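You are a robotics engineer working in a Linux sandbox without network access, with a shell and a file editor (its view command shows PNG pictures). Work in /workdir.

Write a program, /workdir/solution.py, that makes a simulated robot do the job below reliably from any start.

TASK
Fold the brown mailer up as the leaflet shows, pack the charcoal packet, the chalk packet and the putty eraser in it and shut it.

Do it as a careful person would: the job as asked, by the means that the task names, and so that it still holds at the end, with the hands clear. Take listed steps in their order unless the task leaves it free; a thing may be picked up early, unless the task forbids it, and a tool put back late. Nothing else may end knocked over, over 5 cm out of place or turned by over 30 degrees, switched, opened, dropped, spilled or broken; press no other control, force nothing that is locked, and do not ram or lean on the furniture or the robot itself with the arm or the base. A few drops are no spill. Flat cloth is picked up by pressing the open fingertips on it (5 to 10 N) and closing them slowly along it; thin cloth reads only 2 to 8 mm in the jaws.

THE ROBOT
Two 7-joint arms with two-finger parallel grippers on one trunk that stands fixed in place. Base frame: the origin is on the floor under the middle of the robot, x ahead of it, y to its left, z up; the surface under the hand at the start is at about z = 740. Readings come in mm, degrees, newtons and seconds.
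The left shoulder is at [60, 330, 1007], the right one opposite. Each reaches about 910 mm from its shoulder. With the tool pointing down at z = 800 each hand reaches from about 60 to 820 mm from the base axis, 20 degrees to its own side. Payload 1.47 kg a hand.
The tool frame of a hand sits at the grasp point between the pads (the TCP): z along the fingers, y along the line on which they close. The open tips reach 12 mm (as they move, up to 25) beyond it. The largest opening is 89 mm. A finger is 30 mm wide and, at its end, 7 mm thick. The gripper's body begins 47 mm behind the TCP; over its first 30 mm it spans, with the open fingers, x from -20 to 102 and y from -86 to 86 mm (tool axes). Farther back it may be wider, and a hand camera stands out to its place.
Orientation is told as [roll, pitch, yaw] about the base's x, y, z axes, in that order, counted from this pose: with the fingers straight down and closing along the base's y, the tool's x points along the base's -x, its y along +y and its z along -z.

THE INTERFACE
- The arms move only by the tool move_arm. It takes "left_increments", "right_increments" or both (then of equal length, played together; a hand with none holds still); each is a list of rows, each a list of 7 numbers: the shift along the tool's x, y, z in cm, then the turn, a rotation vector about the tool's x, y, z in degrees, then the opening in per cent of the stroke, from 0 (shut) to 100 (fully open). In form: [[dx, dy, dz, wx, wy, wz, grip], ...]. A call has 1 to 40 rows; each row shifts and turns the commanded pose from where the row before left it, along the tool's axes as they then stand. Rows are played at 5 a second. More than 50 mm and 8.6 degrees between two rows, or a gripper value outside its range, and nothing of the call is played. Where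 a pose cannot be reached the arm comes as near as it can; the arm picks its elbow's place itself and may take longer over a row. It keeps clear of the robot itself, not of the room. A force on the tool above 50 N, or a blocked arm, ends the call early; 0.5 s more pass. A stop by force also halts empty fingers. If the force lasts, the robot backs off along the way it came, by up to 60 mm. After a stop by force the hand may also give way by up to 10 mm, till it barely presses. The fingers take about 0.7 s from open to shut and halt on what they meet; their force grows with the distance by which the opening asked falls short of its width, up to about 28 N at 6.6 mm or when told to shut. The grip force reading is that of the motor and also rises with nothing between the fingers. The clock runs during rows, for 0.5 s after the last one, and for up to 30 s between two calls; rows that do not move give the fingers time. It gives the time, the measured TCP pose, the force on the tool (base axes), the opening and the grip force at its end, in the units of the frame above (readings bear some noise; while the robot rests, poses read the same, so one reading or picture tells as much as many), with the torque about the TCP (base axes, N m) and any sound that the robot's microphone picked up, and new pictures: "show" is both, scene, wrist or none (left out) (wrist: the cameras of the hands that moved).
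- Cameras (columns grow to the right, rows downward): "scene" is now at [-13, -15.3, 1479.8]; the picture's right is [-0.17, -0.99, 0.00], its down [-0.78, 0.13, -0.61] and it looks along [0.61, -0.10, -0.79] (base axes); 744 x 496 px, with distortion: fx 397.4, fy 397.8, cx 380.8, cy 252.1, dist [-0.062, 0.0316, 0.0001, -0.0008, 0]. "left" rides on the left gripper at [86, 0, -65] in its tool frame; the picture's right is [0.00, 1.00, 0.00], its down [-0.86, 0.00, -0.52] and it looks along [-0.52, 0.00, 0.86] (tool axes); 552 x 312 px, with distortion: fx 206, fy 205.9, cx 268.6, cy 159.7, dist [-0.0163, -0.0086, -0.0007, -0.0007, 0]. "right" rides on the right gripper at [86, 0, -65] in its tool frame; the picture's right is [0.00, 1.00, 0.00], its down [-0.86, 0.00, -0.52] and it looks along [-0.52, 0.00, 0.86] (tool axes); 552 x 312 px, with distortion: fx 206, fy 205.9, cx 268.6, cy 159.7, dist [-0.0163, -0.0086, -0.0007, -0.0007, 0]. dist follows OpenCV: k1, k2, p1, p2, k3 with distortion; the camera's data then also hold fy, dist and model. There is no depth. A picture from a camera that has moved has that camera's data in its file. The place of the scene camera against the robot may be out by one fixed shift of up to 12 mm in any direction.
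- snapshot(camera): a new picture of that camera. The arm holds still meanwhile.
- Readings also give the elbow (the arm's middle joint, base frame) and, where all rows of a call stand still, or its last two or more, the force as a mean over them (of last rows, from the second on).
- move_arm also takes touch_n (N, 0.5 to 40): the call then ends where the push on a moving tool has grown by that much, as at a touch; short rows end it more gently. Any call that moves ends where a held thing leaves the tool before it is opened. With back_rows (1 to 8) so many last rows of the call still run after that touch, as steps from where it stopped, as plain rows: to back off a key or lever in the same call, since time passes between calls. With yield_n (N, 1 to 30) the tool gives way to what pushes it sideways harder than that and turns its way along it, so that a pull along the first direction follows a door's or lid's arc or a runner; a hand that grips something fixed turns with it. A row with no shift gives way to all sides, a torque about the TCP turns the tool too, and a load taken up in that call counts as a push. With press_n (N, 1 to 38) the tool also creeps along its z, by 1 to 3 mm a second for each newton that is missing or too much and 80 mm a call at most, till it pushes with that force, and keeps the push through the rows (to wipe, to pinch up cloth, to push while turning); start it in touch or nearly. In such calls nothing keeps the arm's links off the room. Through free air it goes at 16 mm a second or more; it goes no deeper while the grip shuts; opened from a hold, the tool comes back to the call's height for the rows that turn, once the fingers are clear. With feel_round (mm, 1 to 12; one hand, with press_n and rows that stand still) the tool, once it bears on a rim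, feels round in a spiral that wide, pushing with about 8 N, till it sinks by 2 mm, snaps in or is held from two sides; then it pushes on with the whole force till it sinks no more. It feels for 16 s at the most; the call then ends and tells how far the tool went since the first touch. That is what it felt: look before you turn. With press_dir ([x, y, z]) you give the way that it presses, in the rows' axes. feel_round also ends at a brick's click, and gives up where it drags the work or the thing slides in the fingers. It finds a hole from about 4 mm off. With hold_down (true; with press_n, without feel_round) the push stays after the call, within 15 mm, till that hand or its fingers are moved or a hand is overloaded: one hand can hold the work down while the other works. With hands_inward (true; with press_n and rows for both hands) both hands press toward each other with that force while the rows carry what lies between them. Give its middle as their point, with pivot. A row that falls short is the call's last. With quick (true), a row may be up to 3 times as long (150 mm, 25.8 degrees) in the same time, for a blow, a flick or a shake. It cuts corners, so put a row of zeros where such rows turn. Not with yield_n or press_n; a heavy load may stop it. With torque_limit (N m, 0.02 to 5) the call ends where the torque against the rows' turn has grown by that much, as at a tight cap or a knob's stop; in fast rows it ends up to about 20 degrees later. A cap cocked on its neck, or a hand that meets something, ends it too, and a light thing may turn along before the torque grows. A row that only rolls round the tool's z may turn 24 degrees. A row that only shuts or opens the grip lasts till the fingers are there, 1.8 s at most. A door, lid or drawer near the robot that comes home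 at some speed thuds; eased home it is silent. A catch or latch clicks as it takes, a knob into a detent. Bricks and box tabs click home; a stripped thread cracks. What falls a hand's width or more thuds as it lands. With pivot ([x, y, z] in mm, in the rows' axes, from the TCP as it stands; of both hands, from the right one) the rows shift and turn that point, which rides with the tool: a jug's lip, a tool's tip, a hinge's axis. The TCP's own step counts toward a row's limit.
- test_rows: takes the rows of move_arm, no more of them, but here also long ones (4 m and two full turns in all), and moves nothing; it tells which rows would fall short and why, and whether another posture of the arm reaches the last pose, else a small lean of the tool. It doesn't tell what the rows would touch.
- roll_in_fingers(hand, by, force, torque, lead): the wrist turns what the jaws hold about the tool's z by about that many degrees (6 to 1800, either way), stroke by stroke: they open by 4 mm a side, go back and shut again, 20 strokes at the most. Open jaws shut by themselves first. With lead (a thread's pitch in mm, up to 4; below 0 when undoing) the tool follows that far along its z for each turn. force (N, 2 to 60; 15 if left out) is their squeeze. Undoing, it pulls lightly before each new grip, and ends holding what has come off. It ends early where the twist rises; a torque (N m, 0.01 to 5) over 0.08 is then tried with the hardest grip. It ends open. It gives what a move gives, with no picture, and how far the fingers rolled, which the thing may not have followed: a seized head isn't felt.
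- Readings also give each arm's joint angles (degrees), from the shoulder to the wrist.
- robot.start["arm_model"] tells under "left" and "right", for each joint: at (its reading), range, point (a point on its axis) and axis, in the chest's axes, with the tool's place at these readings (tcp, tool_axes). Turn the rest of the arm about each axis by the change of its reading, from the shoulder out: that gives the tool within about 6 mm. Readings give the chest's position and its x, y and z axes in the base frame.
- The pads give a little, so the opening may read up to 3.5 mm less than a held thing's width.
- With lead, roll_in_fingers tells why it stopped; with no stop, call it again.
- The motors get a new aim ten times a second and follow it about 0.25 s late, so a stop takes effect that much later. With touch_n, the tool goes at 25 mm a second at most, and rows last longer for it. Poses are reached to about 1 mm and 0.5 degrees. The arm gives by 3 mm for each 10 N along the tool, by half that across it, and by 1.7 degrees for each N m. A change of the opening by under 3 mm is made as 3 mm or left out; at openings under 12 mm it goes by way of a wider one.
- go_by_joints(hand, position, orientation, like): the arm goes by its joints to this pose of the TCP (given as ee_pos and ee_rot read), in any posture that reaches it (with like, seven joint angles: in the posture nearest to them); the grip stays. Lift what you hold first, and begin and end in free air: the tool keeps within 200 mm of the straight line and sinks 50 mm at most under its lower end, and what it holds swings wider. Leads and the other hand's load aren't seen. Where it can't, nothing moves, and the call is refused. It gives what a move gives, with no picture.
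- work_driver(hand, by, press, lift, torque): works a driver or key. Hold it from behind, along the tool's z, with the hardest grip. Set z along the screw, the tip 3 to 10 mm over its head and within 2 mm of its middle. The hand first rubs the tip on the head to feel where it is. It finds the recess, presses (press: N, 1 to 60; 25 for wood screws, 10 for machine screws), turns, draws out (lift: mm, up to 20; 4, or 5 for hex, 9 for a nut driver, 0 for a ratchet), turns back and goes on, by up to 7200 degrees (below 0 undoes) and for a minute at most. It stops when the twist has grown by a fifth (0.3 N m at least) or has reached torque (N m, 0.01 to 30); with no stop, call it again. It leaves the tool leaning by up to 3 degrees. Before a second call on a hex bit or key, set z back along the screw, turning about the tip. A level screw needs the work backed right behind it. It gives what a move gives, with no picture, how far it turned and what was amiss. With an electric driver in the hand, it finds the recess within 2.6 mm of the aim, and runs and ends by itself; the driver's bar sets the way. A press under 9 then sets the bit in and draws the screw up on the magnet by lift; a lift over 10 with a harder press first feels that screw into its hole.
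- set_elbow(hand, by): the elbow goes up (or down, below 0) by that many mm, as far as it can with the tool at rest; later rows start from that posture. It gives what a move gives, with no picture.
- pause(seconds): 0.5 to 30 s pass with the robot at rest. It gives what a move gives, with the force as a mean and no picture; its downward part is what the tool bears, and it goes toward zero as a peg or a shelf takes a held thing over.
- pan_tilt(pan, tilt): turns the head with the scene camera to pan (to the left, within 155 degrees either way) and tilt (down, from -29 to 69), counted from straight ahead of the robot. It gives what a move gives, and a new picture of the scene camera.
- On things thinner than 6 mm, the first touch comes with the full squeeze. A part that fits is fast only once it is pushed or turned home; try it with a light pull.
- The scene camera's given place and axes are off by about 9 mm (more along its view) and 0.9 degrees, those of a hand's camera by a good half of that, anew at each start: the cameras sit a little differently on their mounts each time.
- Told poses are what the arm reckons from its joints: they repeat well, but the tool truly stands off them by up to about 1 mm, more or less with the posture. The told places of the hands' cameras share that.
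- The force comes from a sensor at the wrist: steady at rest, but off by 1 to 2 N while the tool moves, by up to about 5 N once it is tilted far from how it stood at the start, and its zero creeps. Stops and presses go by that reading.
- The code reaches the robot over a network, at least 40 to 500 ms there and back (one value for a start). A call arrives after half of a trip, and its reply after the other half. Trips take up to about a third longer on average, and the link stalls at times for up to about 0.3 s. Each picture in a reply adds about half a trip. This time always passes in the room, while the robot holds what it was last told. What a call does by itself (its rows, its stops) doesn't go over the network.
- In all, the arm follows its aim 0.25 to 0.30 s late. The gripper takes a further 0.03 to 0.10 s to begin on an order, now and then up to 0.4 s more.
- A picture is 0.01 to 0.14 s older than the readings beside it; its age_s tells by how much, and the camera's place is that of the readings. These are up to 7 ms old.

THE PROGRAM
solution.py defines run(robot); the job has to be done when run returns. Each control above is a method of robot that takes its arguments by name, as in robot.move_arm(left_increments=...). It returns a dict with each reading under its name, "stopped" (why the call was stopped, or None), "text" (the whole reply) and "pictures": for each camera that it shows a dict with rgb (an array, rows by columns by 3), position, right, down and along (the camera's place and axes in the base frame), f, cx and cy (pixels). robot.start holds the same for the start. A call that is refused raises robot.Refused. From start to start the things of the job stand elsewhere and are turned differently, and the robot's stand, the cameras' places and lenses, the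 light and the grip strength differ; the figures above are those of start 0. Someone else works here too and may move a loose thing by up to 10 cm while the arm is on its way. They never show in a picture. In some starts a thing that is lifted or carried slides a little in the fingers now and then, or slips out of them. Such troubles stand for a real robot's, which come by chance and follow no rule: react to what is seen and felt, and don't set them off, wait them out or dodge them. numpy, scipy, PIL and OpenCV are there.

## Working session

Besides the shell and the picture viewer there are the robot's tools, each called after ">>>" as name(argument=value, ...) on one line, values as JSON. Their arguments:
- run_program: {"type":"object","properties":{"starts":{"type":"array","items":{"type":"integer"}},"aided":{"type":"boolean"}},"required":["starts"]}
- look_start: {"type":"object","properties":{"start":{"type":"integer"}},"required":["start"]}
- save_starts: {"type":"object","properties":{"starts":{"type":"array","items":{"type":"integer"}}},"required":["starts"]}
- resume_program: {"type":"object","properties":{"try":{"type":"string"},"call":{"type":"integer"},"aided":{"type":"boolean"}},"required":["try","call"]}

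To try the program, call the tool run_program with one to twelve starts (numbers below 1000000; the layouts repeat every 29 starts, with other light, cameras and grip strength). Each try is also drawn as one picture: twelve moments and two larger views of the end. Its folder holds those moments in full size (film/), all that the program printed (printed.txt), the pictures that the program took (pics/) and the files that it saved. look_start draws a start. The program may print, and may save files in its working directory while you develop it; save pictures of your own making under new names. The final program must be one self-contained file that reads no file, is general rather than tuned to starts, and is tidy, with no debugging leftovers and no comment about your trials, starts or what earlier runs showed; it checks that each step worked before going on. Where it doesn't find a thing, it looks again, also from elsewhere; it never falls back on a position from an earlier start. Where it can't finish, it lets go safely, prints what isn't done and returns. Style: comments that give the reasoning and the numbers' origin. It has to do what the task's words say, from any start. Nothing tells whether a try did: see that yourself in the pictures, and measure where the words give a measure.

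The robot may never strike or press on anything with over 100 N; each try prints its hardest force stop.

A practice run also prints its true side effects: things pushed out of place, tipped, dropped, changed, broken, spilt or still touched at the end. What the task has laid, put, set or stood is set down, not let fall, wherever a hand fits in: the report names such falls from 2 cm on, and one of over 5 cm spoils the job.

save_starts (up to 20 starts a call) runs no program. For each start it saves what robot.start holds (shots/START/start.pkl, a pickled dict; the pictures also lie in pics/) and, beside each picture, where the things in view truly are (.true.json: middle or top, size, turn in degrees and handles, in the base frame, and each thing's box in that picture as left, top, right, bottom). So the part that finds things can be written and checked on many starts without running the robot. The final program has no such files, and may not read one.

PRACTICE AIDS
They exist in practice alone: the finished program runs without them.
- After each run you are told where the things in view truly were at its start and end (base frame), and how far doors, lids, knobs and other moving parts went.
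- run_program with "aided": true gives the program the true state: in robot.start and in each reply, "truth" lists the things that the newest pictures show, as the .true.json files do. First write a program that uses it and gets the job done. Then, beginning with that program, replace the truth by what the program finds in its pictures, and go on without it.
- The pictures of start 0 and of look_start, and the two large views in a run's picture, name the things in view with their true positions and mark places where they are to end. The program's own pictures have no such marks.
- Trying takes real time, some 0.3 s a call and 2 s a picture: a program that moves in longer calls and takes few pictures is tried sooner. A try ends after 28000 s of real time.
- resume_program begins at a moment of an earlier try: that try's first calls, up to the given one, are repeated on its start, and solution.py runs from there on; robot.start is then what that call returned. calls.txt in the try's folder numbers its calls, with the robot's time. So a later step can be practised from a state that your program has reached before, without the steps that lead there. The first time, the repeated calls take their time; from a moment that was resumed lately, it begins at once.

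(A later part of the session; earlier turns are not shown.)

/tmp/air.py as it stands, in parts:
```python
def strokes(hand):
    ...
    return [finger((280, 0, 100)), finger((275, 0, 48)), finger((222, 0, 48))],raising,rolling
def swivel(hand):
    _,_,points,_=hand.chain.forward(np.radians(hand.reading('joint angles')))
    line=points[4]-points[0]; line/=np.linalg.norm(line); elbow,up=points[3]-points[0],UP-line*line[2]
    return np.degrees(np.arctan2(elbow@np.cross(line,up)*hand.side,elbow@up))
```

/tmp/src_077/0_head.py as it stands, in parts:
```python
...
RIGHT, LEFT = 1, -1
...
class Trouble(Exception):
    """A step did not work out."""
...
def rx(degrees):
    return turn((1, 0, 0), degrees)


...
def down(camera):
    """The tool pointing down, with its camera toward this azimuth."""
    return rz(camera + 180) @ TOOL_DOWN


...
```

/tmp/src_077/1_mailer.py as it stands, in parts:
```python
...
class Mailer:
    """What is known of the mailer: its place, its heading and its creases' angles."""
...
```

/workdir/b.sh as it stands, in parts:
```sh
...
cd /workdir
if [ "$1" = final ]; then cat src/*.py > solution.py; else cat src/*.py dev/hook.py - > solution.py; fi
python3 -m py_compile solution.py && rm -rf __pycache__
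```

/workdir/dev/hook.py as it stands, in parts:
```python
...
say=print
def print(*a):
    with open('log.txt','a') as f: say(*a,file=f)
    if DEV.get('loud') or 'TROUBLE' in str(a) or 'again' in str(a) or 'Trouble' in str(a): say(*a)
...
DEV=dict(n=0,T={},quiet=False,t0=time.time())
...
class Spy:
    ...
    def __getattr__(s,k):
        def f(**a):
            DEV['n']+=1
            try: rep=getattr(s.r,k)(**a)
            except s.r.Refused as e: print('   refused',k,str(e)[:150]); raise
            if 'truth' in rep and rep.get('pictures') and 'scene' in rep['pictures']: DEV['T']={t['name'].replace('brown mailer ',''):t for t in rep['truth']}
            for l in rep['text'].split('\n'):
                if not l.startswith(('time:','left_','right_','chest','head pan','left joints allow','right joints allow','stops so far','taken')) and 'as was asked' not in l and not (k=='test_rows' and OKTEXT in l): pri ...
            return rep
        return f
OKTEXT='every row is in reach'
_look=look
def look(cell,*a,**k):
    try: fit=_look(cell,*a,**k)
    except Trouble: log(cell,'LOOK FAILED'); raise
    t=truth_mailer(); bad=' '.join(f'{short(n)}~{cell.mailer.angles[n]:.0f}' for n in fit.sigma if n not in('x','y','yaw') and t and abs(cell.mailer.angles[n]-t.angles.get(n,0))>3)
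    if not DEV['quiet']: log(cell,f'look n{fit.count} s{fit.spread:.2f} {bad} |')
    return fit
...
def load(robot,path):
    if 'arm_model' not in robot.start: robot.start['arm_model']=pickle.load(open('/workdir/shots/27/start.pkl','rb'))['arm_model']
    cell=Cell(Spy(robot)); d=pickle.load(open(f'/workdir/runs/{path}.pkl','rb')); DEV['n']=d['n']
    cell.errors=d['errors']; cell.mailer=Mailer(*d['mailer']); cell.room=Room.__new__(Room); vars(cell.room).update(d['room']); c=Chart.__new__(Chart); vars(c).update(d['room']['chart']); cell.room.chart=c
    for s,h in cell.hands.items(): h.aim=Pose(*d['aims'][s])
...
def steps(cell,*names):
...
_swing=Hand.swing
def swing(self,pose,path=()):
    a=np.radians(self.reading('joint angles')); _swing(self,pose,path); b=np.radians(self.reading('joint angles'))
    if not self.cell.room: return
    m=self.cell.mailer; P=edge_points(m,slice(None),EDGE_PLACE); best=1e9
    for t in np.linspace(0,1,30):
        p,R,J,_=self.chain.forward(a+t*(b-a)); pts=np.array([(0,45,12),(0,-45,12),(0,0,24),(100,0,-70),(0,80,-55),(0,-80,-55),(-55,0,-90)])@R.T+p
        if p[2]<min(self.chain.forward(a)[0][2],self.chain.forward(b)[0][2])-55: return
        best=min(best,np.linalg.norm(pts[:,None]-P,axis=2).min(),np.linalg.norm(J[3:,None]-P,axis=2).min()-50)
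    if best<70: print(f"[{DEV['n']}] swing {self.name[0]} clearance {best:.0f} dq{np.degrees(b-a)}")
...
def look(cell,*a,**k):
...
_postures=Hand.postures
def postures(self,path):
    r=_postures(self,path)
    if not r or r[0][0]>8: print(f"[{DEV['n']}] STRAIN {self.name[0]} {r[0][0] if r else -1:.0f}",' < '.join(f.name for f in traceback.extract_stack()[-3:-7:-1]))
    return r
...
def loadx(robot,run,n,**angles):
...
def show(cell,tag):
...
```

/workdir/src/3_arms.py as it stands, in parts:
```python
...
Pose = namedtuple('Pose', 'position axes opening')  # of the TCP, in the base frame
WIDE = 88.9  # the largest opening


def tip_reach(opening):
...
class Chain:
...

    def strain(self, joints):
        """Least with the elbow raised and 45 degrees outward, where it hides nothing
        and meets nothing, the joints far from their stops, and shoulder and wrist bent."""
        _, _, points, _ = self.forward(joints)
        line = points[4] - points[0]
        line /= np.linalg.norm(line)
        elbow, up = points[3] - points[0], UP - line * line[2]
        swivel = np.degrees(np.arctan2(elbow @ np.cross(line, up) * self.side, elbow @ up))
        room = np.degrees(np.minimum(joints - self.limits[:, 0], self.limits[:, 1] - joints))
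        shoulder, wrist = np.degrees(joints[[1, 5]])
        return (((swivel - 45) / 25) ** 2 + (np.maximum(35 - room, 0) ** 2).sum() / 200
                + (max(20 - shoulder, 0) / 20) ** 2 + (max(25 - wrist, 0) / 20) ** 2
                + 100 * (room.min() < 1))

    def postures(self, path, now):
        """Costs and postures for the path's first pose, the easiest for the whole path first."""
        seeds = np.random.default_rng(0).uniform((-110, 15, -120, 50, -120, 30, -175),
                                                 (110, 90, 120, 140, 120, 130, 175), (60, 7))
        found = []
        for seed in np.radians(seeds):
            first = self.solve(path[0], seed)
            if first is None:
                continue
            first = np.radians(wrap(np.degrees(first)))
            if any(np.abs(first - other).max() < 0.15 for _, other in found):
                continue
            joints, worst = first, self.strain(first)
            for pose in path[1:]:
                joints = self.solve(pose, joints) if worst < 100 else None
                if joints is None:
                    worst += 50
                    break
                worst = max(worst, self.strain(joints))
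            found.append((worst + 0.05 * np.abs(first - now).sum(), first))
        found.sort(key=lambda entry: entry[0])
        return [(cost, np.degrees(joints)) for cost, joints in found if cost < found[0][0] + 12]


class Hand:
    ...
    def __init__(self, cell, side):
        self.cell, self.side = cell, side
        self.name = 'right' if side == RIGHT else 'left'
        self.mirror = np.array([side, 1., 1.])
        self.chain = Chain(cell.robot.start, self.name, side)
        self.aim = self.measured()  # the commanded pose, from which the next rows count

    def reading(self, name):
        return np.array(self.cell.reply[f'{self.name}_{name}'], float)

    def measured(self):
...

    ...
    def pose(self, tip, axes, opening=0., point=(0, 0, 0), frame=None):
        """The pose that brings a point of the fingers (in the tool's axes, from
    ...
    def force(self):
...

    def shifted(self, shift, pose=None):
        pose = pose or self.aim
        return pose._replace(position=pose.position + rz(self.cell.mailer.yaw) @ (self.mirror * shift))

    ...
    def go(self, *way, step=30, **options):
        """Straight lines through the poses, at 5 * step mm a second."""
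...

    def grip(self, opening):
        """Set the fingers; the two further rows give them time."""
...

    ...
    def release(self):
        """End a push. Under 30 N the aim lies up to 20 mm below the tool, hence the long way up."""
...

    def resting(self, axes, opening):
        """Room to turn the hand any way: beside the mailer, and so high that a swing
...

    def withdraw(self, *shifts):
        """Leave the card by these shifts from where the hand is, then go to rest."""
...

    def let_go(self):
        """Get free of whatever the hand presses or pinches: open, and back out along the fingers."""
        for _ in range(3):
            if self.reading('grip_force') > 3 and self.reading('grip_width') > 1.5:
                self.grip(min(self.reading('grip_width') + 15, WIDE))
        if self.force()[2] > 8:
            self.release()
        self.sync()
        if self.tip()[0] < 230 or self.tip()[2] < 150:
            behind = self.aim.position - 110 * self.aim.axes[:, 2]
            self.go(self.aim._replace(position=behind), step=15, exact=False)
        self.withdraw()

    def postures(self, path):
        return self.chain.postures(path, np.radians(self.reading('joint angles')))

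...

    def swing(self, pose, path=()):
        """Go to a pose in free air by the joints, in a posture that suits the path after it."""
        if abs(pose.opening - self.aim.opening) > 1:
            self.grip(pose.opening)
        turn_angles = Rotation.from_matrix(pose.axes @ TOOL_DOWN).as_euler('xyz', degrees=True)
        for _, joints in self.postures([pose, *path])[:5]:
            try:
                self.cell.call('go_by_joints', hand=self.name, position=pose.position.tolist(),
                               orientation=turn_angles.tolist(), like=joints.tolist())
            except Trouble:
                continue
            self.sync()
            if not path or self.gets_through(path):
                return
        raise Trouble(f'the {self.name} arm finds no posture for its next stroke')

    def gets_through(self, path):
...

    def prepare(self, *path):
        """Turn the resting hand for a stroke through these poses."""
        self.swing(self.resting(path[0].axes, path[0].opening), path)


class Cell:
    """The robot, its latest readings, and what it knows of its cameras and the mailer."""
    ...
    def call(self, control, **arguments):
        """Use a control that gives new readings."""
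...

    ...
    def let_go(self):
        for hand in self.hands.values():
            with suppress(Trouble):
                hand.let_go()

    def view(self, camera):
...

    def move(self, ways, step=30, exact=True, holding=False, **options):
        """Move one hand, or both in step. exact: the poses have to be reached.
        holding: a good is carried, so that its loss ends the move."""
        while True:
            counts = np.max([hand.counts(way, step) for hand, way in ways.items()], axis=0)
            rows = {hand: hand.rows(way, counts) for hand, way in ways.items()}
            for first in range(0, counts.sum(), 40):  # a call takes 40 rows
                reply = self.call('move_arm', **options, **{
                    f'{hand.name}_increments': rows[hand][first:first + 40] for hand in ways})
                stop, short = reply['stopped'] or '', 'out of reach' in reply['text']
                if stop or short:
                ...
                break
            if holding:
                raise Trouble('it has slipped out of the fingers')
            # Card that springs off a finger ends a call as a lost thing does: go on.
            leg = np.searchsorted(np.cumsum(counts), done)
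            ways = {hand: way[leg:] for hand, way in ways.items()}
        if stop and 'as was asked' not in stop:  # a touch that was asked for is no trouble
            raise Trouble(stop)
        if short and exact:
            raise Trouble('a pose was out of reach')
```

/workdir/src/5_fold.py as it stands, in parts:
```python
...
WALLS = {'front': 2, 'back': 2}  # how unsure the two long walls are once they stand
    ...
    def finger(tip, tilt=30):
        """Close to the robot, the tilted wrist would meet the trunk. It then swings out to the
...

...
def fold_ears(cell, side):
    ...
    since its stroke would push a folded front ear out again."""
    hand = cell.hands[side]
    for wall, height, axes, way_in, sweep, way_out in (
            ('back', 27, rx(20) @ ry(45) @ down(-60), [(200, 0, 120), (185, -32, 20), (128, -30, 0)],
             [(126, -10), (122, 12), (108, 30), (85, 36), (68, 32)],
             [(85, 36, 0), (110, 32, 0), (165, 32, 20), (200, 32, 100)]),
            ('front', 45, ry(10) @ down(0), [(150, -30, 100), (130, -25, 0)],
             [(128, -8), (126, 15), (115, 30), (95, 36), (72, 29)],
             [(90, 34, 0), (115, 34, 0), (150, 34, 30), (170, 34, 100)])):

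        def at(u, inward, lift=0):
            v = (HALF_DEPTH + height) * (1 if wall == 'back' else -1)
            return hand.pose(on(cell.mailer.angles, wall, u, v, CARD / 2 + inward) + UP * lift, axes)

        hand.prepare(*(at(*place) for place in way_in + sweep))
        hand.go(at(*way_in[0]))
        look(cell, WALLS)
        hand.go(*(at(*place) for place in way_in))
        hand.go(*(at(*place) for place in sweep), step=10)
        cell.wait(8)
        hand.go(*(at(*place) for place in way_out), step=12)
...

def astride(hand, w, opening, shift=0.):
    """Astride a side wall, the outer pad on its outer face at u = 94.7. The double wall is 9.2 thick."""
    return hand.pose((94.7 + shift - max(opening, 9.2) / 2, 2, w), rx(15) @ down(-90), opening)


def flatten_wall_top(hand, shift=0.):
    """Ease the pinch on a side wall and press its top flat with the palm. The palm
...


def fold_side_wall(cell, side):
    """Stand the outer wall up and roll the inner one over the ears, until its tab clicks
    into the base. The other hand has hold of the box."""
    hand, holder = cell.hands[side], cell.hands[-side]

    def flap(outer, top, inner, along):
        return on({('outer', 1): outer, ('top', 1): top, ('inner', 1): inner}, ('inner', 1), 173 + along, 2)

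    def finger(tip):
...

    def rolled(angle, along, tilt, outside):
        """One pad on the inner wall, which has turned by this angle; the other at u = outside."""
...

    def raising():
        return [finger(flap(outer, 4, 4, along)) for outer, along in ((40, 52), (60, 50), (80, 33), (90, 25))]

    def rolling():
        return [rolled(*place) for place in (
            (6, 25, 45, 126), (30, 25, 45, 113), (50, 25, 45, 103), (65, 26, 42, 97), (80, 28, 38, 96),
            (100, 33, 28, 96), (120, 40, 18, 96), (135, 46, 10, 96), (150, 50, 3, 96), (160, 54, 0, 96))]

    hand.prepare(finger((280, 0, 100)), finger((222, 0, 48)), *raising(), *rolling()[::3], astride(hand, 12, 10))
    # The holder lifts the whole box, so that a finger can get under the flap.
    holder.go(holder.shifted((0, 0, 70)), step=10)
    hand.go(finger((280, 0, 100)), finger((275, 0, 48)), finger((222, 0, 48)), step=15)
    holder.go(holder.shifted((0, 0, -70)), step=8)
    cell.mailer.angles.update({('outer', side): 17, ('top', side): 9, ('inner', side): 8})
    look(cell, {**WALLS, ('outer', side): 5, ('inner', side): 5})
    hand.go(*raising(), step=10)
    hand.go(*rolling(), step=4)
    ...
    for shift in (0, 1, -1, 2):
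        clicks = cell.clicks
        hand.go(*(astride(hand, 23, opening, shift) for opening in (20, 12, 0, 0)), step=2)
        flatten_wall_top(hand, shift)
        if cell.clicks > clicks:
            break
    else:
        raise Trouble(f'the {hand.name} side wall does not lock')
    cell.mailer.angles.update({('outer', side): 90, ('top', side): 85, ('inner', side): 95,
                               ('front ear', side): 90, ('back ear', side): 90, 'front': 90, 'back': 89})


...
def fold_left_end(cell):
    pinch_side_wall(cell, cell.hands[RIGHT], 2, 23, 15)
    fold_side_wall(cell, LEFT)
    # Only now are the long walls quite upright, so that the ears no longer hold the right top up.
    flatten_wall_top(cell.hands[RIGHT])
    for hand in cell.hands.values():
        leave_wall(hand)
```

```bash
cd /workdir && cp -r src /tmp/src_089 && python3 - <<'E'
import re
def sub(f,a,b):
    s=open(f).read(); assert s.count(a)==1,(f,a,s.count(a)); open(f,'w').write(s.replace(a,b))
A='src/3_arms.py'; F='src/5_fold.py'
sub(A,"""        self.aim = self.measured()  # the commanded pose, from which the next rows count
""","""        self.aim = self.measured()  # the commanded pose, from which the next rows count
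        self.posture = self.reading('joint angles')  # in which the present stroke began
        self.poor_postures = []  # those in which a stroke fell short
""")
sub(A,"""    def shifted(self, shift, pose=None):""","""    def pinches(self):
        \"\"\"Fingers shut on nothing read a force too, but no width; the card is 3 thick.\"\"\"
        return self.reading('grip_force') > 3 and self.reading('grip_width') > 1.5

    def presses(self):
        return self.force()[2] > 8

    def shifted(self, shift, pose=None):""")
sub(A,"""            if self.reading('grip_force') > 3 and self.reading('grip_width') > 1.5:
""","""            if self.pinches():
""")
sub(A,"""        if self.force()[2] > 8:
            self.release()""","""        if self.presses():
            self.release()""")
sub(A,"""        for _, joints in self.postures([pose, *path])[:5]:
            try:
                self.cell.call('go_by_joints', hand=self.name, position=pose.position.tolist(),
                               orientation=turn_angles.tolist(), like=joints.tolist())
""","""        choice = [joints for _, joints in self.postures([pose, *path])[:5]]
        choice.sort(key=lambda joints: any(np.abs(joints - poor).max() < 20 for poor in self.poor_postures))
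        for self.posture in choice:
            try:
                self.cell.call('go_by_joints', hand=self.name, position=pose.position.tolist(),
                               orientation=turn_angles.tolist(), like=self.posture.tolist())
""")
sub(A,"""    def prepare(self, *path):""","""    def give_up_posture(self):
        self.poor_postures.append(self.posture)
        raise Trouble(f'the {self.name} arm falls short in this posture')

    def prepare(self, *path):""")
sub(A,"""        for hand in self.hands.values():
            with suppress(Trouble):""","""        \"\"\"The hand that holds the box leaves last, or the other might carry it off.\"\"\"
        for hand in sorted(self.hands.values(), key=lambda hand: hand.pinches() or hand.presses()):
            with suppress(Trouble):""")
sub(A,"""        holding: a good is carried, so that its loss ends the move.""","""        holding: something is carried, so that its loss ends the move.""")
sub(A,"""        if short and exact:
            raise Trouble('a pose was out of reach')
""","""        for hand in ways:
            if exact and f'{hand.name} hand out of reach' in reply['text']:
                hand.give_up_posture()
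""")
sub(F,"""             [(90, 34, 0), (115, 34, 0), (150, 34, 30), (170, 34, 100)])):

""","""             [(90, 34, 0), (115, 34, 0), (150, 34, 30), (170, 34, 100)])):
        if cell.mailer.angles.get((wall + ' ear', side), 0) >= 82:
            continue

""")
s=open(F).read()
a=s.index("def astride("); b=s.index("def fold_side_wall(")
s=s[:a]+s[b:]
a=s.index("    hand.prepare(finger((280, 0, 100))"); b=s.index("    cell.mailer.angles.update({('outer', side): 90")
s=s[:a]+'''    def astride(w, opening):
        """The outer pad on the wall's outer face at u = 94.7. The double wall is 9.2 thick."""
        return hand.pose((94.7 - max(opening, 9.2) / 2, 2, w), rx(15) @ down(-90), opening)

    def carry(mover, *way, **options):
        mover.go(*way, holding=True, **options)
        if not holder.pinches():
            raise Trouble('the box has slipped out of the fingers')

    def stroke():
        return [finger((222, 0, 48)), *raising(), *rolling(), astride(12, 10)]

    hand.prepare(finger((280, 0, 100)), *stroke()[::2], astride(12, 10))
    hand.go(finger((280, 0, 100)), finger((275, 0, 48)), step=15)
    # The arm has moved its elbow on the way down, and a wall left half rolled cannot be begun anew.
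    if not hand.gets_through(stroke()):
        hand.give_up_posture()
    # The holder lifts the whole box, so that a finger can get under the flap.
    # Should the box slide in its fingers, it meets the table early, hence the touch.
    carry(holder, holder.shifted((0, 0, 70)), step=10)
    carry(hand, finger((222, 0, 48)), step=15)
    carry(holder, holder.shifted((0, 0, -70)), step=5, touch_n=12)
    cell.mailer.angles.update({('outer', side): 17, ('top', side): 9, ('inner', side): 8})
    look(cell, {**WALLS, ('outer', side): 5, ('inner', side): 5})
    hand.go(*raising(), step=10)
    hand.go(*rolling()[:6], step=4)
    clicks = cell.clicks
    # Squeezed, the tab scrapes along the base up to its slot; eased, it drops in. It catches
    # once the palm has pressed the top flat, which takes 10 to 20 N. The top has to push
    # the ears down before it, so the long walls are set free for that.
    for newtons in (20, 27, 34):
        hand.go(*rolling()[6:], step=4)
        hand.go(*(astride(23, opening) for opening in (20, 12, 0, 0)), step=2)
        holder.grip(24)
        hand.go(*[astride(23, 9.5)] * 4)
        hand.go(astride(-12, 9.5), step=2, touch_n=newtons)
        hand.go(astride(23, 9.5), astride(23, 24), step=3)
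        if cell.clicks > clicks:
            break
        holder.grip(0)
        hand.go(*rolling()[:4:-1], step=4)
    else:
        raise Trouble(f'the {hand.name} side wall does not lock')
'''+s[b:]
s=s.replace("""{('outer', side): 90, ('top', side): 85, ('inner', side): 95,""","""{('outer', side): 90, ('top', side): 88, ('inner', side): 92,""")
s=s.replace("""    # Only now are the long walls quite upright, so that the ears no longer hold the right top up.
    flatten_wall_top(cell.hands[RIGHT])
""","")
open(F,'w').write(s)
E
grep -n "astride\|flatten_wall\|out of reach\|pinch_side_wall\|leave_wall\|shifted((0, 0, [4-9]" src/*.py; cat src/7_shut.py
```

```text
src/3_arms.py:302:                stop, short = reply['stopped'] or '', 'out of reach' in reply['text']
src/3_arms.py:321:            if exact and f'{hand.name} hand out of reach' in reply['text']:
src/5_fold.py:250:    def astride(w, opening):
src/5_fold.py:260:        return [finger((222, 0, 48)), *raising(), *rolling(), astride(12, 10)]
src/5_fold.py:262:    hand.prepare(finger((280, 0, 100)), *stroke()[::2], astride(12, 10))
src/5_fold.py:269:    carry(holder, holder.shifted((0, 0, 70)), step=10)
src/5_fold.py:282:        hand.go(*(astride(23, opening) for opening in (20, 12, 0, 0)), step=2)
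src/5_fold.py:284:        hand.go(*[astride(23, 9.5)] * 4)
src/5_fold.py:285:        hand.go(astride(-12, 9.5), step=2, touch_n=newtons)
src/5_fold.py:286:        hand.go(astride(23, 9.5), astride(23, 24), step=3)
src/5_fold.py:312:def pinch_side_wall(cell, hand, v, w, tilt):
src/5_fold.py:327:def leave_wall(hand):
src/5_fold.py:337:        leave_wall(hand)
src/5_fold.py:342:    pinch_side_wall(cell, cell.hands[RIGHT], 2, 23, 15)
src/5_fold.py:345:        leave_wall(hand)
src/7_shut.py:30:    pinch_side_wall(cell, holder, *UNDER_WING)
src/7_shut.py:41:    leave_wall(holder)
src/7_shut.py:59:        return hand.shifted((0, 0, 40), at(0, 110, 26))
src/7_shut.py:61:    pinch_side_wall(cell, holder, *UNDER_WING)
src/7_shut.py:68:    leave_wall(holder)
# ------------------------------------------------------------------- shutting

# Where a hand holds a side wall clear of the wing above it: v, w and forward lean.
UNDER_WING = (-16, 56, 25)


def inspect(cell, name, angles):
    """Gauge a crease of the lid, which the scene camera sees only against the box
    itself. So the right hand looks across the box, from above its right end."""
    hand = cell.hands[RIGHT]
    lookout = hand.pose((150, 0, 290), down(0), WIDE)
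    hand.prepare(lookout)
    hand.go(lookout)
    gauge(cell, name, angles, None if name == 'lid' else UPRIGHT_LID)
    hand.withdraw()
    return cell.mailer.angles[name]


def fold_tuck(cell):
    """Pinch the tuck from the side and roll the wrist with it about its crease."""
    hand, holder = cell.hands[LEFT], cell.hands[RIGHT]
    start = cell.mailer.angles.get('tuck', 0)

    def at(angle, opening=0., back=0.):
        lid = cell.mailer.angles['lid'] + 2 * (angle > start)  # it follows the tuck a little
        angles = {**cell.mailer.angles, 'lid': lid, 'tuck': angle}
        axes = rx(angle + lid) @ ry(78) @ down(0)
        return hand.pose(on(angles, 'tuck', 56, 266, CARD / 2) - axes[:, 2] * back, axes, opening)

    pinch_side_wall(cell, holder, *UNDER_WING)
    hand.prepare(at(start, 40, 90), *map(at, np.linspace(start, 132, 4)))
    hand.go(at(start, 40, 90))
    hand.go(at(start, 40), step=15)
    if not 1 < hand.grip(0) < 6:
        raise Trouble('the fingers have missed the tuck')
    hand.go(*map(at, np.linspace(start, 132, 23)[1:]), step=8)
    cell.wait(20)
    hand.go(*map(at, range(126, 77, -6)), step=8)
    hand.grip(24)
    hand.withdraw((80, 0, 15))
    leave_wall(holder)
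    if inspect(cell, 'tuck', (80, 60, 45, 30, 15, 0)) < 80:
        raise Trouble('the tuck does not stay folded')


def fold_wing(cell, side):
    """The shut fingers push the wing round from behind. It has to rest a little past
    square, to pass inside the side wall; the lid gives way under the push."""
    hand, holder = cell.hands[side], cell.hands[-side]

    def at(angle, along=40., off=1.):
        lid = cell.mailer.angles['lid'] + np.interp(angle, (0, 20, 90, 160), (0, 6, 0, -7))
        tip = on({**cell.mailer.angles, ('wing', 1): angle, 'lid': lid}, ('wing', 1), 82 + along, 160, -off)
        azimuth = np.interp(angle, (0, 160), (12, -45))
        corner = (np.interp(angle, (20, 70), (0, 11)), -np.interp(angle, (90, 150), (5, 2)), 0)
        return hand.pose(tip, lean(azimuth, 50, azimuth + 180), 0, corner)

    def outside():
        return hand.shifted((0, 0, 40), at(0, 110, 26))

    pinch_side_wall(cell, holder, *UNDER_WING)
    hand.prepare(outside(), at(0), at(80), at(154))
    hand.go(outside(), at(0, 40, 21), step=20)
    hand.go(*map(at, range(0, 155, 7)), step=8)
    cell.wait(10)
    hand.go(*map(at, range(140, 79, -12)), at(80, off=70), step=12)
    hand.withdraw((60, 0, 60))
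    leave_wall(holder)
    if inspect(cell, ('wing', side), (94, 74, 50, 25, 0)) < 94:
        raise Trouble(f'the {hand.name} wing does not stay folded')


def lower_lid(cell, hand):
    """One open hand rides on the lid and the tuck like a saddle. It keeps the tuck
    bent in while it brings the lid down, so that the tuck passes inside the front wall."""
    def saddle(lid, tuck, along):
        tilt = np.interp(lid, (0, 15, 30, 60), (0, 10, 18, 28))
        angles = {**cell.mailer.angles, 'lid': lid, 'tuck': tuck}
        front = on(angles, 'tuck', 0, 224 + along)
        rot, shift = panel_frames(angles)['lid']
        across = rx(tilt)[:, 1]
        opening = (shift - front) @ rot[:, 2] / (across @ rot[:, 2])
        return hand.pose(front + across * opening / 2, rx(tilt) @ down(0), opening)

    def rear_finger(lid, opening, tilt, off=0.):
        tip = on({**cell.mailer.angles, 'lid': lid}, 'lid', 0, 199.5, -off)
        return hand.pose(tip, rx(tilt) @ down(0), opening, (0, -opening / 2, 0))

    def over(shift, opening):
        return hand.shifted(shift, saddle(start, 78, 46))._replace(opening=opening)

    start = cell.mailer.angles['lid']
    hand.prepare(over((120, 0, 110), 70), over((0, 0, 60), 70), saddle(52, 116, 42), rear_finger(88, 88, 12))
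    hand.go(over((120, 0, 110), 70))
    look(cell)
    hand.go(over((0, 0, 110), 70), over((0, 0, 60), 70), over((0, 6, 12), 62), saddle(start, 90, 46), step=15)
    # With the lid at 52 degrees the tuck's tip passes the rim; at 116 it is well inside.
    hand.go(*(saddle(lid, 116, 48 - lid / 6.5) for lid in np.linspace(start, 52, 5)), saddle(60, 114, 34), step=4)
    hand.go(*(rear_finger(*place) for place in ((64, 75, 26), (72, 85, 20), (80, 88, 15), (88, 88, 12))), step=3)
    hand.go(rear_finger(88, 88, 12, 60), step=8)
    hand.withdraw((0, 0, 40))
    cell.mailer.angles['tuck'] = 112  # inside the box, however far the lid is down


def shut_lid(cell):
    hand = cell.hands[LEFT]
    stages = (90, 80, 70, 60, 45, 30, 15, 0)

    def fingertip(w):
        return hand.pose((0, -33, w), rx(12) @ down(0))

    if cell.mailer.angles['lid'] < 60:
        lower_lid(cell, hand)
        if inspect(cell, 'lid', stages) < 60:
            raise Trouble('the tuck has not gone in')
    # The lid springs back unless it is pressed a little below the rim, which is at w = 76.
    hand.prepare(fingertip(160), fingertip(70))
    hand.go(fingertip(160))
    look(cell)
    hand.go(fingertip(160), fingertip(120), step=10)
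    hand.go(fingertip(70), step=3, touch_n=8)
    pressed_to = hand.tip()[2]
    hand.withdraw((0, 0, 70))
    if inspect(cell, 'lid', stages) < 90 or pressed_to > 79:
        raise Trouble('the lid does not stay shut')
```

```bash
cd /workdir && python3 - <<'E'
def sub(f,a,b):
    s=open(f).read(); assert s.count(a)==1,(f,a,s.count(a)); open(f,'w').write(s.replace(a,b))
A='src/3_arms.py'; F='src/5_fold.py'
sub(A,"""    def give_up_posture(self):
        self.poor_postures.append(self.posture)
        raise Trouble(f'the {self.name} arm falls short in this posture')
""","""    def shun_posture(self):
        \"\"\"A stroke has fallen short in the present posture: next time, try others first.\"\"\"
        self.shunned.append(self.posture)
""")
sub(A,"""        self.poor_postures = []  # those in which a stroke fell short
""","""        self.shunned = []
""")
sub(A,"for poor in self.poor_postures))","for poor in self.shunned))")
sub(A,"""        for hand in ways:
            if exact and f'{hand.name} hand out of reach' in reply['text']:
                hand.give_up_posture()
""","""        if short and exact:
            for hand in ways:
                hand.shun_posture()
            raise Trouble('a pose was out of reach')
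""")
sub(F,"""        hand.give_up_posture()
""","""        hand.shun_posture()
        raise Trouble(f'the {hand.name} arm would fall short of the side wall')
""")
sub(F,"*stroke()[::2], astride(12, 10))","*stroke())")
E
./b.sh <<'E'
def run(robot):
    DEV['aided']=True; DEV['loud']=True
    cell=loadx(robot,'089_start86',253)
    cell.mailer.angles={('outer',1):90,('top',1):85,('inner',1):95,('front ear',1):90,('back ear',1):90,'front':90,'back':89,('front ear',-1):82,('back ear',-1):82}
    for h in cell.hands.values(): h.aim=h.aim._replace(opening=24)
    steps(cell,'left'); show(cell,'end')
E
```

```text
(no output)
```

>>> resume_program(try="089_start86", call=253, aided=true)

```text
start 86: the program ran to its end; ended at 608 s after 66 calls; force stops 0; side effects: none; picture: runs/096_start86/film.png
truly, at the start (base frame, mm): brown mailer middle [435.0, 245.0, 741.0], turned -113.0 degrees; charcoal packet middle [540.0, -259.0, 757.0], turned 116.0 degrees; brown mailer inside top [439.0, 243.0, 743.0], turned -113.0 degrees; chalk packet middle [619.0, -226.0, 757.0], turned 113.0 degrees; putty eraser middle [695.0, -194.0, 757.0], turned 109.0 degrees; brown mailer right outer wall middle [385.0, 125.0, 741.0], turned to -0.0 degrees (shut 90.0, open 0.0); brown mailer right back ear middle [471.0, 107.0, 741.0], turned to 0.0 degrees (shut 90.0, open 0.0); brown mailer back wall middle [516.0, 211.0, 741.0], turned to -0.0 degrees (shut 90.0, open 0.0); brown mailer right wall top middle [369.0, 88.0, 741.0], turned to 0.0 degrees (shut 90.0, open 0.0); brown mailer right front ear middle [312.0, 174.0, 741.0], turned to -0.0 degrees (shut 90.0, open 0.0); brown mailer front wall middle [354.0, 279.0, 741.0], turned to -0.0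 degrees (shut 90.0, open 0.0); brown mailer right inner wall middle [354.0, 52.0, 741.0], turned to 0.0 degrees (shut 90.0, open 0.0); brown mailer right lid wing middle [553.0, 77.0, 741.0], turned to 0.0 degrees (shut 90.0, open 0.0); brown mailer lid middle [596.0, 177.0, 741.0], turned to -0.0 degrees (shut 90.0, open 0.0); goods board middle [615.0, -228.0, 750.0], turned 113.0 degrees; brown mailer left back ear middle [558.0, 315.0, 741.0], turned to 0.0 degrees (shut 90.0, open 0.0)
truly, at the end (base frame, mm): brown mailer middle [444.0, 107.0, 741.0], turned -93.0 degrees; charcoal packet middle [540.0, -259.0, 757.0], turned 116.0 degrees; brown mailer inside top [448.0, 107.0, 743.0], turned -93.0 degrees; chalk packet middle [619.0, -226.0, 757.0], turned 113.0 degrees; putty eraser middle [695.0, -194.0, 757.0], turned 109.0 degrees; brown mailer right lid wing middle [494.0, -4.0, 863.0], turned to 0.0 degrees (shut 90.0, open 0.0); brown mailer left lid wing middle [506.0, 213.0, 863.0], turned to 0.0 degrees (shut 90.0, open 0.0); brown mailer left inner wall middle [450.0, 226.0, 833.0], turned to 20.8 degrees (shut 90.0, open 0.0); brown mailer tuck flap middle [503.0, 104.0, 947.0], turned to -0.0 degrees (shut 90.0, open 0.0); brown mailer left wall top middle [452.0, 247.0, 801.0], turned to 54.1 degrees (shut 90.0, open 0.0); brown mailer right wall top middle [439.0, 17.0, 815.0], turned to 84.7 degrees (shut 90.0, open 0.0); brown mailer right outer wall middle [439.0, 14.0, 778.0], turned to 89.6 degrees (shut 90.0, open 0.0); brown mailer lid middle [500.0, 104.0, 864.0], turned to -0.2 degrees (shut 90.0, open 0.0); brown mailer right inner wall middle [439.0, 21.0, 780.0], turned to 94.7 degrees (shut 90.0, open 0.0); brown mailer left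 outer wall middle [450.0, 224.0, 769.0], turned to 49.6 degrees (shut 90.0, open 0.0); brown mailer left front ear middle [419.0, 201.0, 777.0], turned to 84.7 degrees (shut 90.0, open 0.0)
truly, parts that move: brown mailer right outer wall turns from 90 (shut) to 0 (open) degrees: -0 at the start, -0 to 90.3 on the way, 89.6 at the end; brown mailer right back ear turns from 90 (shut) to 0 (open) degrees: 0 at the start, -1.4 to 138.4 on the way, 89.4 at the end; brown mailer back wall turns from 90 (shut) to 0 (open) degrees: -0 at the start, -0 to 88.3 on the way, 87.9 at the end; brown mailer right wall top turns from 90 (shut) to 0 (open) degrees: 0 at the start, -0.3 to 96.6 on the way, 84.7 at the end; brown mailer right front ear turns from 90 (shut) to 0 (open) degrees: -0 at the start, -0.4 to 151.1 on the way, 89.4 at the end; brown mailer front wall turns from 90 (shut) to 0 (open) degrees: -0 at the start, -0 to 134.1 on the way, 88.4 at the end; brown mailer right inner wall turns from 90 (shut) to 0 (open) degrees: 0 at the start, 0 to 109 on the way, 94.7 at the end; brown mailer right lid wing turns from 90 (shut) to 0 (open) degrees: 0 at the start, 0 to 0.1 on the way, 0 at the end
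[260] look n394 s0.41  | B88 F88 Ro90 Rt85 Ri94 Rbe89 Rfe89 d[-0.4  0.8] 0.3
[262] grip r 0 -> 9.6 20N
[263] grip l 0 -> 0.0 16N
[263] STRAIN l 13 swing < prepare < fold_side_wall < fold_left_end
   >268 move stopped in row 7 (right hand): the held thing left the tool; the commanded pose is now the measured one
[269] TROUBLE it has slipped out of the fingers @ move:706 < go:564 < carry:1185 < fold_side_wall:1200 < fold_left_end:1274 r[90.8  0.4 91.9]F[-0.1  0.3  0.5] l[278.2   0.3  44.2]F[-2.1 -0.2  1. ] B88 F88 Ro90 Rt85 Ri94 Rbe89 d[13.7 -4.2] -2.5
Trouble with the left end: it has slipped out of the fingers.
[280] look n389 s0.35  | B88 F88 Ro90 Rt85 Ri94 Rbe89 Lfe84 d[-0.7  0.9] 0.2
      MOVED [14.3 -5.1] -2.7
[282] grip r 0 -> 9.6 20N
[282] STRAIN l 10 swing < prepare < fold_side_wall < fold_left_end
[292] look n240 s0.37 Lo~21 Li~3 | B88 F88 Ro90 Rt86 Ri95 Lo17 Lt8 Li7 Lfe84 d[ 0.2 -0.3] -0.0
   >295 move left hand out of reach, approached as far as the arm can: row 7 (row 7: joint 7 at its end (1 is at the shoulder); short by 3.0 mm and 3.0 degrees)
[296] TROUBLE a pose was out of reach @ move:715 < go:564 < fold_side_wall:1212 < fold_left_end:1274 r[91.4 -0.4 22.8]F[ 0.9  0.3 -0.7] l[73.9  2.4 39.7]F[0.1 0.5 2.7] F88 Ro90 Rt86 Ri95 Rfe90 Lo90 Lt100 Li38 Lbe90 Lfe90 d[ 0.4 -0.6] 0.2
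Trouble with the left end: a pose was out of reach.
   >297 move stopped in row 4 (left hand): the held thing left the tool; the commanded pose is now the measured one
[314] LOOK FAILED B88 F88 Ro90 Rt85 Ri95 Li21 Lfe85 d[ 1.2 -1. ] 0.5
[315] TROUBLE the mailer is not where or as it should be @ look:749 < look:1819 < look:1895 < pinch_side_wall:1252 < fold_left_end:1273 r[ 90.8 -43.  192.6]F[-0.2  0.2  0.5] l[257.1 -55.6 320. ]F[-0.6  0.   0.4] B88 F88 Ro90 Rt85 Ri95 Li21 Lfe85 d[ 1.2 -1. ] 0.5
Trouble with the left end: the mailer is not where or as it should be.
GAVE UP left
[319] end z741.0 t0 w[24.5, 27.6] r[260.8 -23.6 319.5]F[-0.1  0.5  0.3] l[257.3 -54.5 320. ]F[-0.4  0.2  0.4] Ro90 Rt85 Ri95 Lo50 Lt54 Li21 Lfe85 d[ 1.1 -0.6] 0.3
```

```bash
cd /workdir
diff -rq src /tmp/src_089; sed -n 222,300p src/5_fold.py; ls runs/096_start86; tail -45 runs/096_start86/calls.txt | head -30 | tr '\n' ';'
```

```text
Files src/3_arms.py and /tmp/src_089/3_arms.py differ
Files src/5_fold.py and /tmp/src_089/5_fold.py differ


def fold_side_wall(cell, side):
    """Stand the outer wall up and roll the inner one over the ears, until its tab clicks
    into the base. The other hand has hold of the box."""
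    hand, holder = cell.hands[side], cell.hands[-side]

    def flap(outer, top, inner, along):
        return on({('outer', 1): outer, ('top', 1): top, ('inner', 1): inner}, ('inner', 1), 173 + along, 2)

    def finger(tip):
        return hand.pose(tip, rx(15) @ ry(45) @ down(-90), 0, (0, 6, 0))

    def rolled(angle, along, tilt, outside):
        """One pad on the inner wall, which has turned by this angle; the other at u = outside."""
        top = min(angle - 10, 90)  # the narrow top has to fold first, or the tab lands beside its slot
        tip = flap(90, top, angle - top, along)
        opening = max(0, (outside - tip[0]) / np.cos(np.radians(tilt)))
        return hand.pose(tip, rx(15) @ ry(tilt) @ down(-90), opening, (0, opening / 2, 0))

    def raising():
        return [finger(flap(outer, 4, 4, along)) for outer, along in ((40, 52), (60, 50), (80, 33), (90, 25))]

    def rolling():
        return [rolled(*place) for place in (
            (6, 25, 45, 126), (30, 25, 45, 113), (50, 25, 45, 103), (65, 26, 42, 97), (80, 28, 38, 96),
            (100, 33, 28, 96), (120, 40, 18, 96), (135, 46, 10, 96), (150, 50, 3, 96), (160, 54, 0, 96))]

    def astride(w, opening):
        """The outer pad on the wall's outer face at u = 94.7. The double wall is 9.2 thick."""
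        return hand.pose((94.7 - max(opening, 9.2) / 2, 2, w), rx(15) @ down(-90), opening)

    def carry(mover, *way, **options):
        mover.go(*way, holding=True, **options)
        if not holder.pinches():
            raise Trouble('the box has slipped out of the fingers')

    def stroke():
        return [finger((222, 0, 48)), *raising(), *rolling(), astride(12, 10)]

    hand.prepare(finger((280, 0, 100)), *stroke())
    hand.go(finger((280, 0, 100)), finger((275, 0, 48)), step=15)
    # The arm has moved its elbow on the way down, and a wall left half rolled cannot be begun anew.
    if not hand.gets_through(stroke()):
        hand.shun_posture()
        raise Trouble(f'the {hand.name} arm would fall short of the side wall')
    # The holder lifts the whole box, so that a finger can get under the flap.
    # Should the box slide in its fingers, it meets the table early, hence the touch.
    carry(holder, holder.shifted((0, 0, 70)), step=10)
    carry(hand, finger((222, 0, 48)), step=15)
    carry(holder, holder.shifted((0, 0, -70)), step=5, touch_n=12)
    cell.mailer.angles.update({('outer', side): 17, ('top', side): 9, ('inner', side): 8})
    look(cell, {**WALLS, ('outer', side): 5, ('inner', side): 5})
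    hand.go(*raising(), step=10)
    hand.go(*rolling()[:6], step=4)
    clicks = cell.clicks
    # Squeezed, the tab scrapes along the base up to its slot; eased, it drops in. It catches
    # once the palm has pressed the top flat, which takes 10 to 20 N. The top has to push
    # the ears down before it, so the long walls are set free for that.
    for newtons in (20, 27, 34):
        hand.go(*rolling()[6:], step=4)
        hand.go(*(astride(23, opening) for opening in (20, 12, 0, 0)), step=2)
        holder.grip(24)
        hand.go(*[astride(23, 9.5)] * 4)
        hand.go(astride(-12, 9.5), step=2, touch_n=newtons)
        hand.go(astride(23, 9.5), astride(23, 24), step=3)
        if cell.clicks > clicks:
            break
        holder.grip(0)
        hand.go(*rolling()[:4:-1], step=4)
    else:
        raise Trouble(f'the {hand.name} side wall does not lock')
    cell.mailer.angles.update({('outer', side): 90, ('top', side): 88, ('inner', side): 92,
                               ('front ear', side): 90, ('back ear', side): 90, 'front': 90, 'back': 89})


def fold_left_ears(cell):
    holder = cell.hands[RIGHT]

calls.txt
film
film.png
log.txt
pics
printed.txt
solution.py
275 548.8 s go_by_joints;276 549.0 s test_rows;277 551.3 s move_arm;278 551.5 s snapshot;279 551.7 s snapshot;280 552.0 s snapshot;281 555.7 s move_arm;282 557.4 s move_arm;283 560.1 s go_by_joints;284 560.2 s test_rows;285 565.0 s move_arm;286 565.1 s test_rows;287 567.2 s move_arm;288 568.8 s move_arm;289 572.3 s move_arm;290 572.4 s snapshot;291 572.7 s snapshot;292 572.9 s snapshot;293 577.4 s move_arm;294 582.2 s move_arm;295 584.3 s move_arm;296 584.5 s snapshot;297 586.0 s move_arm;298 587.7 s move_arm;299 589.6 s move_arm;300 591.1 s move_arm;301 593.4 s move_arm;302 595.3 s move_arm;303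 596.6 s go_by_joints;304 596.7 s test_rows;
```

```bash
cd /workdir && python3 - <<'E'
def sub(f,a,b):
    s=open(f).read(); assert s.count(a)==1,(f,a,s.count(a)); open(f,'w').write(s.replace(a,b))
A='src/3_arms.py'; F='src/5_fold.py'
sub(A,'''    def strain(self, joints):
        """Least with the elbow raised and 45 degrees outward, where it hides nothing
        and meets nothing, the joints far from their stops, and shoulder and wrist bent."""''','''    def strain(self, joints, outward):
        """Least with the elbow swung this many degrees outward from its highest
        place, the joints far from their stops, and shoulder and wrist bent."""''')
sub(A,"(((swivel - 45) / 25) ** 2","(((swivel - outward) / 25) ** 2")
sub(A,"def postures(self, path, now):","def postures(self, path, now, outward):")
sub(A,"first, self.strain(first)","first, self.strain(first, outward)")
sub(A,"max(worst, self.strain(joints))","max(worst, self.strain(joints, outward))")
sub(A,'''    def postures(self, path):
        return self.chain.postures(path, np.radians(self.reading('joint angles')))''','''    def postures(self, path, outward=ELBOW):
        return self.chain.postures(path, np.radians(self.reading('joint angles')), outward)''')
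sub(A,"def swing(self, pose, path=()):","def swing(self, pose, path=(), outward=ELBOW):")
sub(A,"self.postures([pose, *path])[:5]]","self.postures([pose, *path], outward)[:5]]")
sub(A,'''    def prepare(self, *path):''','''    def prepare(self, *path, outward=ELBOW):''')
sub(A,"path[0].opening), path)","path[0].opening), path, outward)")
sub(A,'''WIDE = 88.9  # the largest opening
''','''WIDE = 88.9  # the largest opening
ELBOW = 45   # swung this far outward from its highest place, the elbow hides nothing and meets nothing
''')
H='dev/hook.py'
sub(H,"def swing(self,pose,path=()):","def swing(self,pose,path=(),*o):")
sub(H,"_swing(self,pose,path);","_swing(self,pose,path,*o);")
sub(H,"def postures(self,path):\n    r=_postures(self,path)","def postures(self,path,*o):\n    r=_postures(self,path,*o)")
sub(H,"""            for l in rep['text'].split""","""            if k=='move_arm':
                for n in('left','right'):
                    if n+'_increments' in a:
                        q=np.array(rep[n+'_joint angles']); room=np.minimum(q-LIM[0],LIM[1]-q)
                        if room.min()<6 or abs(q[1])<8: print(f"   ~{DEV['n']} NEAR {n[0]} {q.round()}",' < '.join(f.name for f in traceback.extract_stack()[-5:-8:-1]))
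            for l in rep['text'].split""")
sub(H,"OKTEXT='every","LIM=np.array([[-175,-116,-175,-3,-175,-95,-175],[175,118,175,181,175,178,175]])\nOKTEXT='every")
E
sed -i 's/^def swivel/def astride(hand,w,opening): return hand.pose((94.7 - max(opening, 9.2) \/ 2, 2, w), rx(15) @ down(-90), opening)\ndef swivel/' /tmp/air.py
grep -h "^\[.*look" runs/08[457]*/log.txt >/dev/null; python3 - <<'E'
import glob,pickle,numpy as np
for f in sorted(glob.glob('/workdir/runs/08[457]*/state_right.pkl')):
    d=pickle.load(open(f,'rb')); print(np.round(d['mailer'][0][:2]).astype(int).tolist(),round(d['mailer'][1]),end='; ')
E
cat /tmp/air.py - <<'E' | ./b.sh
def run(robot):
    if 'arm_model' not in robot.start: robot.start['arm_model']=pickle.load(open('/workdir/shots/27/start.pkl','rb'))['arm_model']
    cell=Cell(Spy(robot)); hand=cell.hands[LEFT]; holder=cell.hands[RIGHT]
    for pos in((444,107,-93),(449,120,-91),(440,200,-90),(445,60,-90),(400,150,-90),(380,230,-85),(455,250,-95),(430,30,-85)):
      cell.mailer=Mailer((*pos[:2],745),pos[2]); say(pos)
      holder.prepare(astride(holder,120,10),astride(holder,23,10)); holder.go(astride(holder,120,10),astride(holder,23,10))
      for wish in(-50,-35):
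        under,raising,rolling=strokes(hand)
        path=[under[0],under[2],*raising,*rolling,astride(hand,12,10)]
        o=f"  {wish} {_postures(hand,[hand.resting(path[0].axes,0),*path],wish)[0][0]:.1f}"
        try:
            hand.prepare(*path,outward=wish); o+=f" {hand.reading('joint angles').round()} s{swivel(hand):.0f}"
            hand.go(*under,step=15); o+=f" s{swivel(hand):.0f}"
            hand.go(*raising,step=10); o+=f" s{swivel(hand):.0f}"; hand.go(*rolling,step=4); hand.go(path[-1],step=4)
        except Trouble as e: o+=f' {e}'
        say(o,f"s{swivel(hand):.0f}",hand.reading('joint angles').round(),hand.reading('elbow').round())
        cell.view('scene')
        hand.withdraw((0,0,100))
      holder.withdraw((0,0,100))
E
```

```text
[436, 123] -91; [434, 114] -89; [433, 129] -90; [426, 142] -100; [423, 112] -90; [440, 144] -89; [440, 203] -88; [476, 172] -67; [442, 118] -89; [437, 112] -90; [445, 202] -89; [445, 126] -89; [448, 122] -89; [429, 238] -84; [443, 182] -86; [449, 124] -88; [424, 98] -89; [419, 208] -90; [415, 198] -89; 
```

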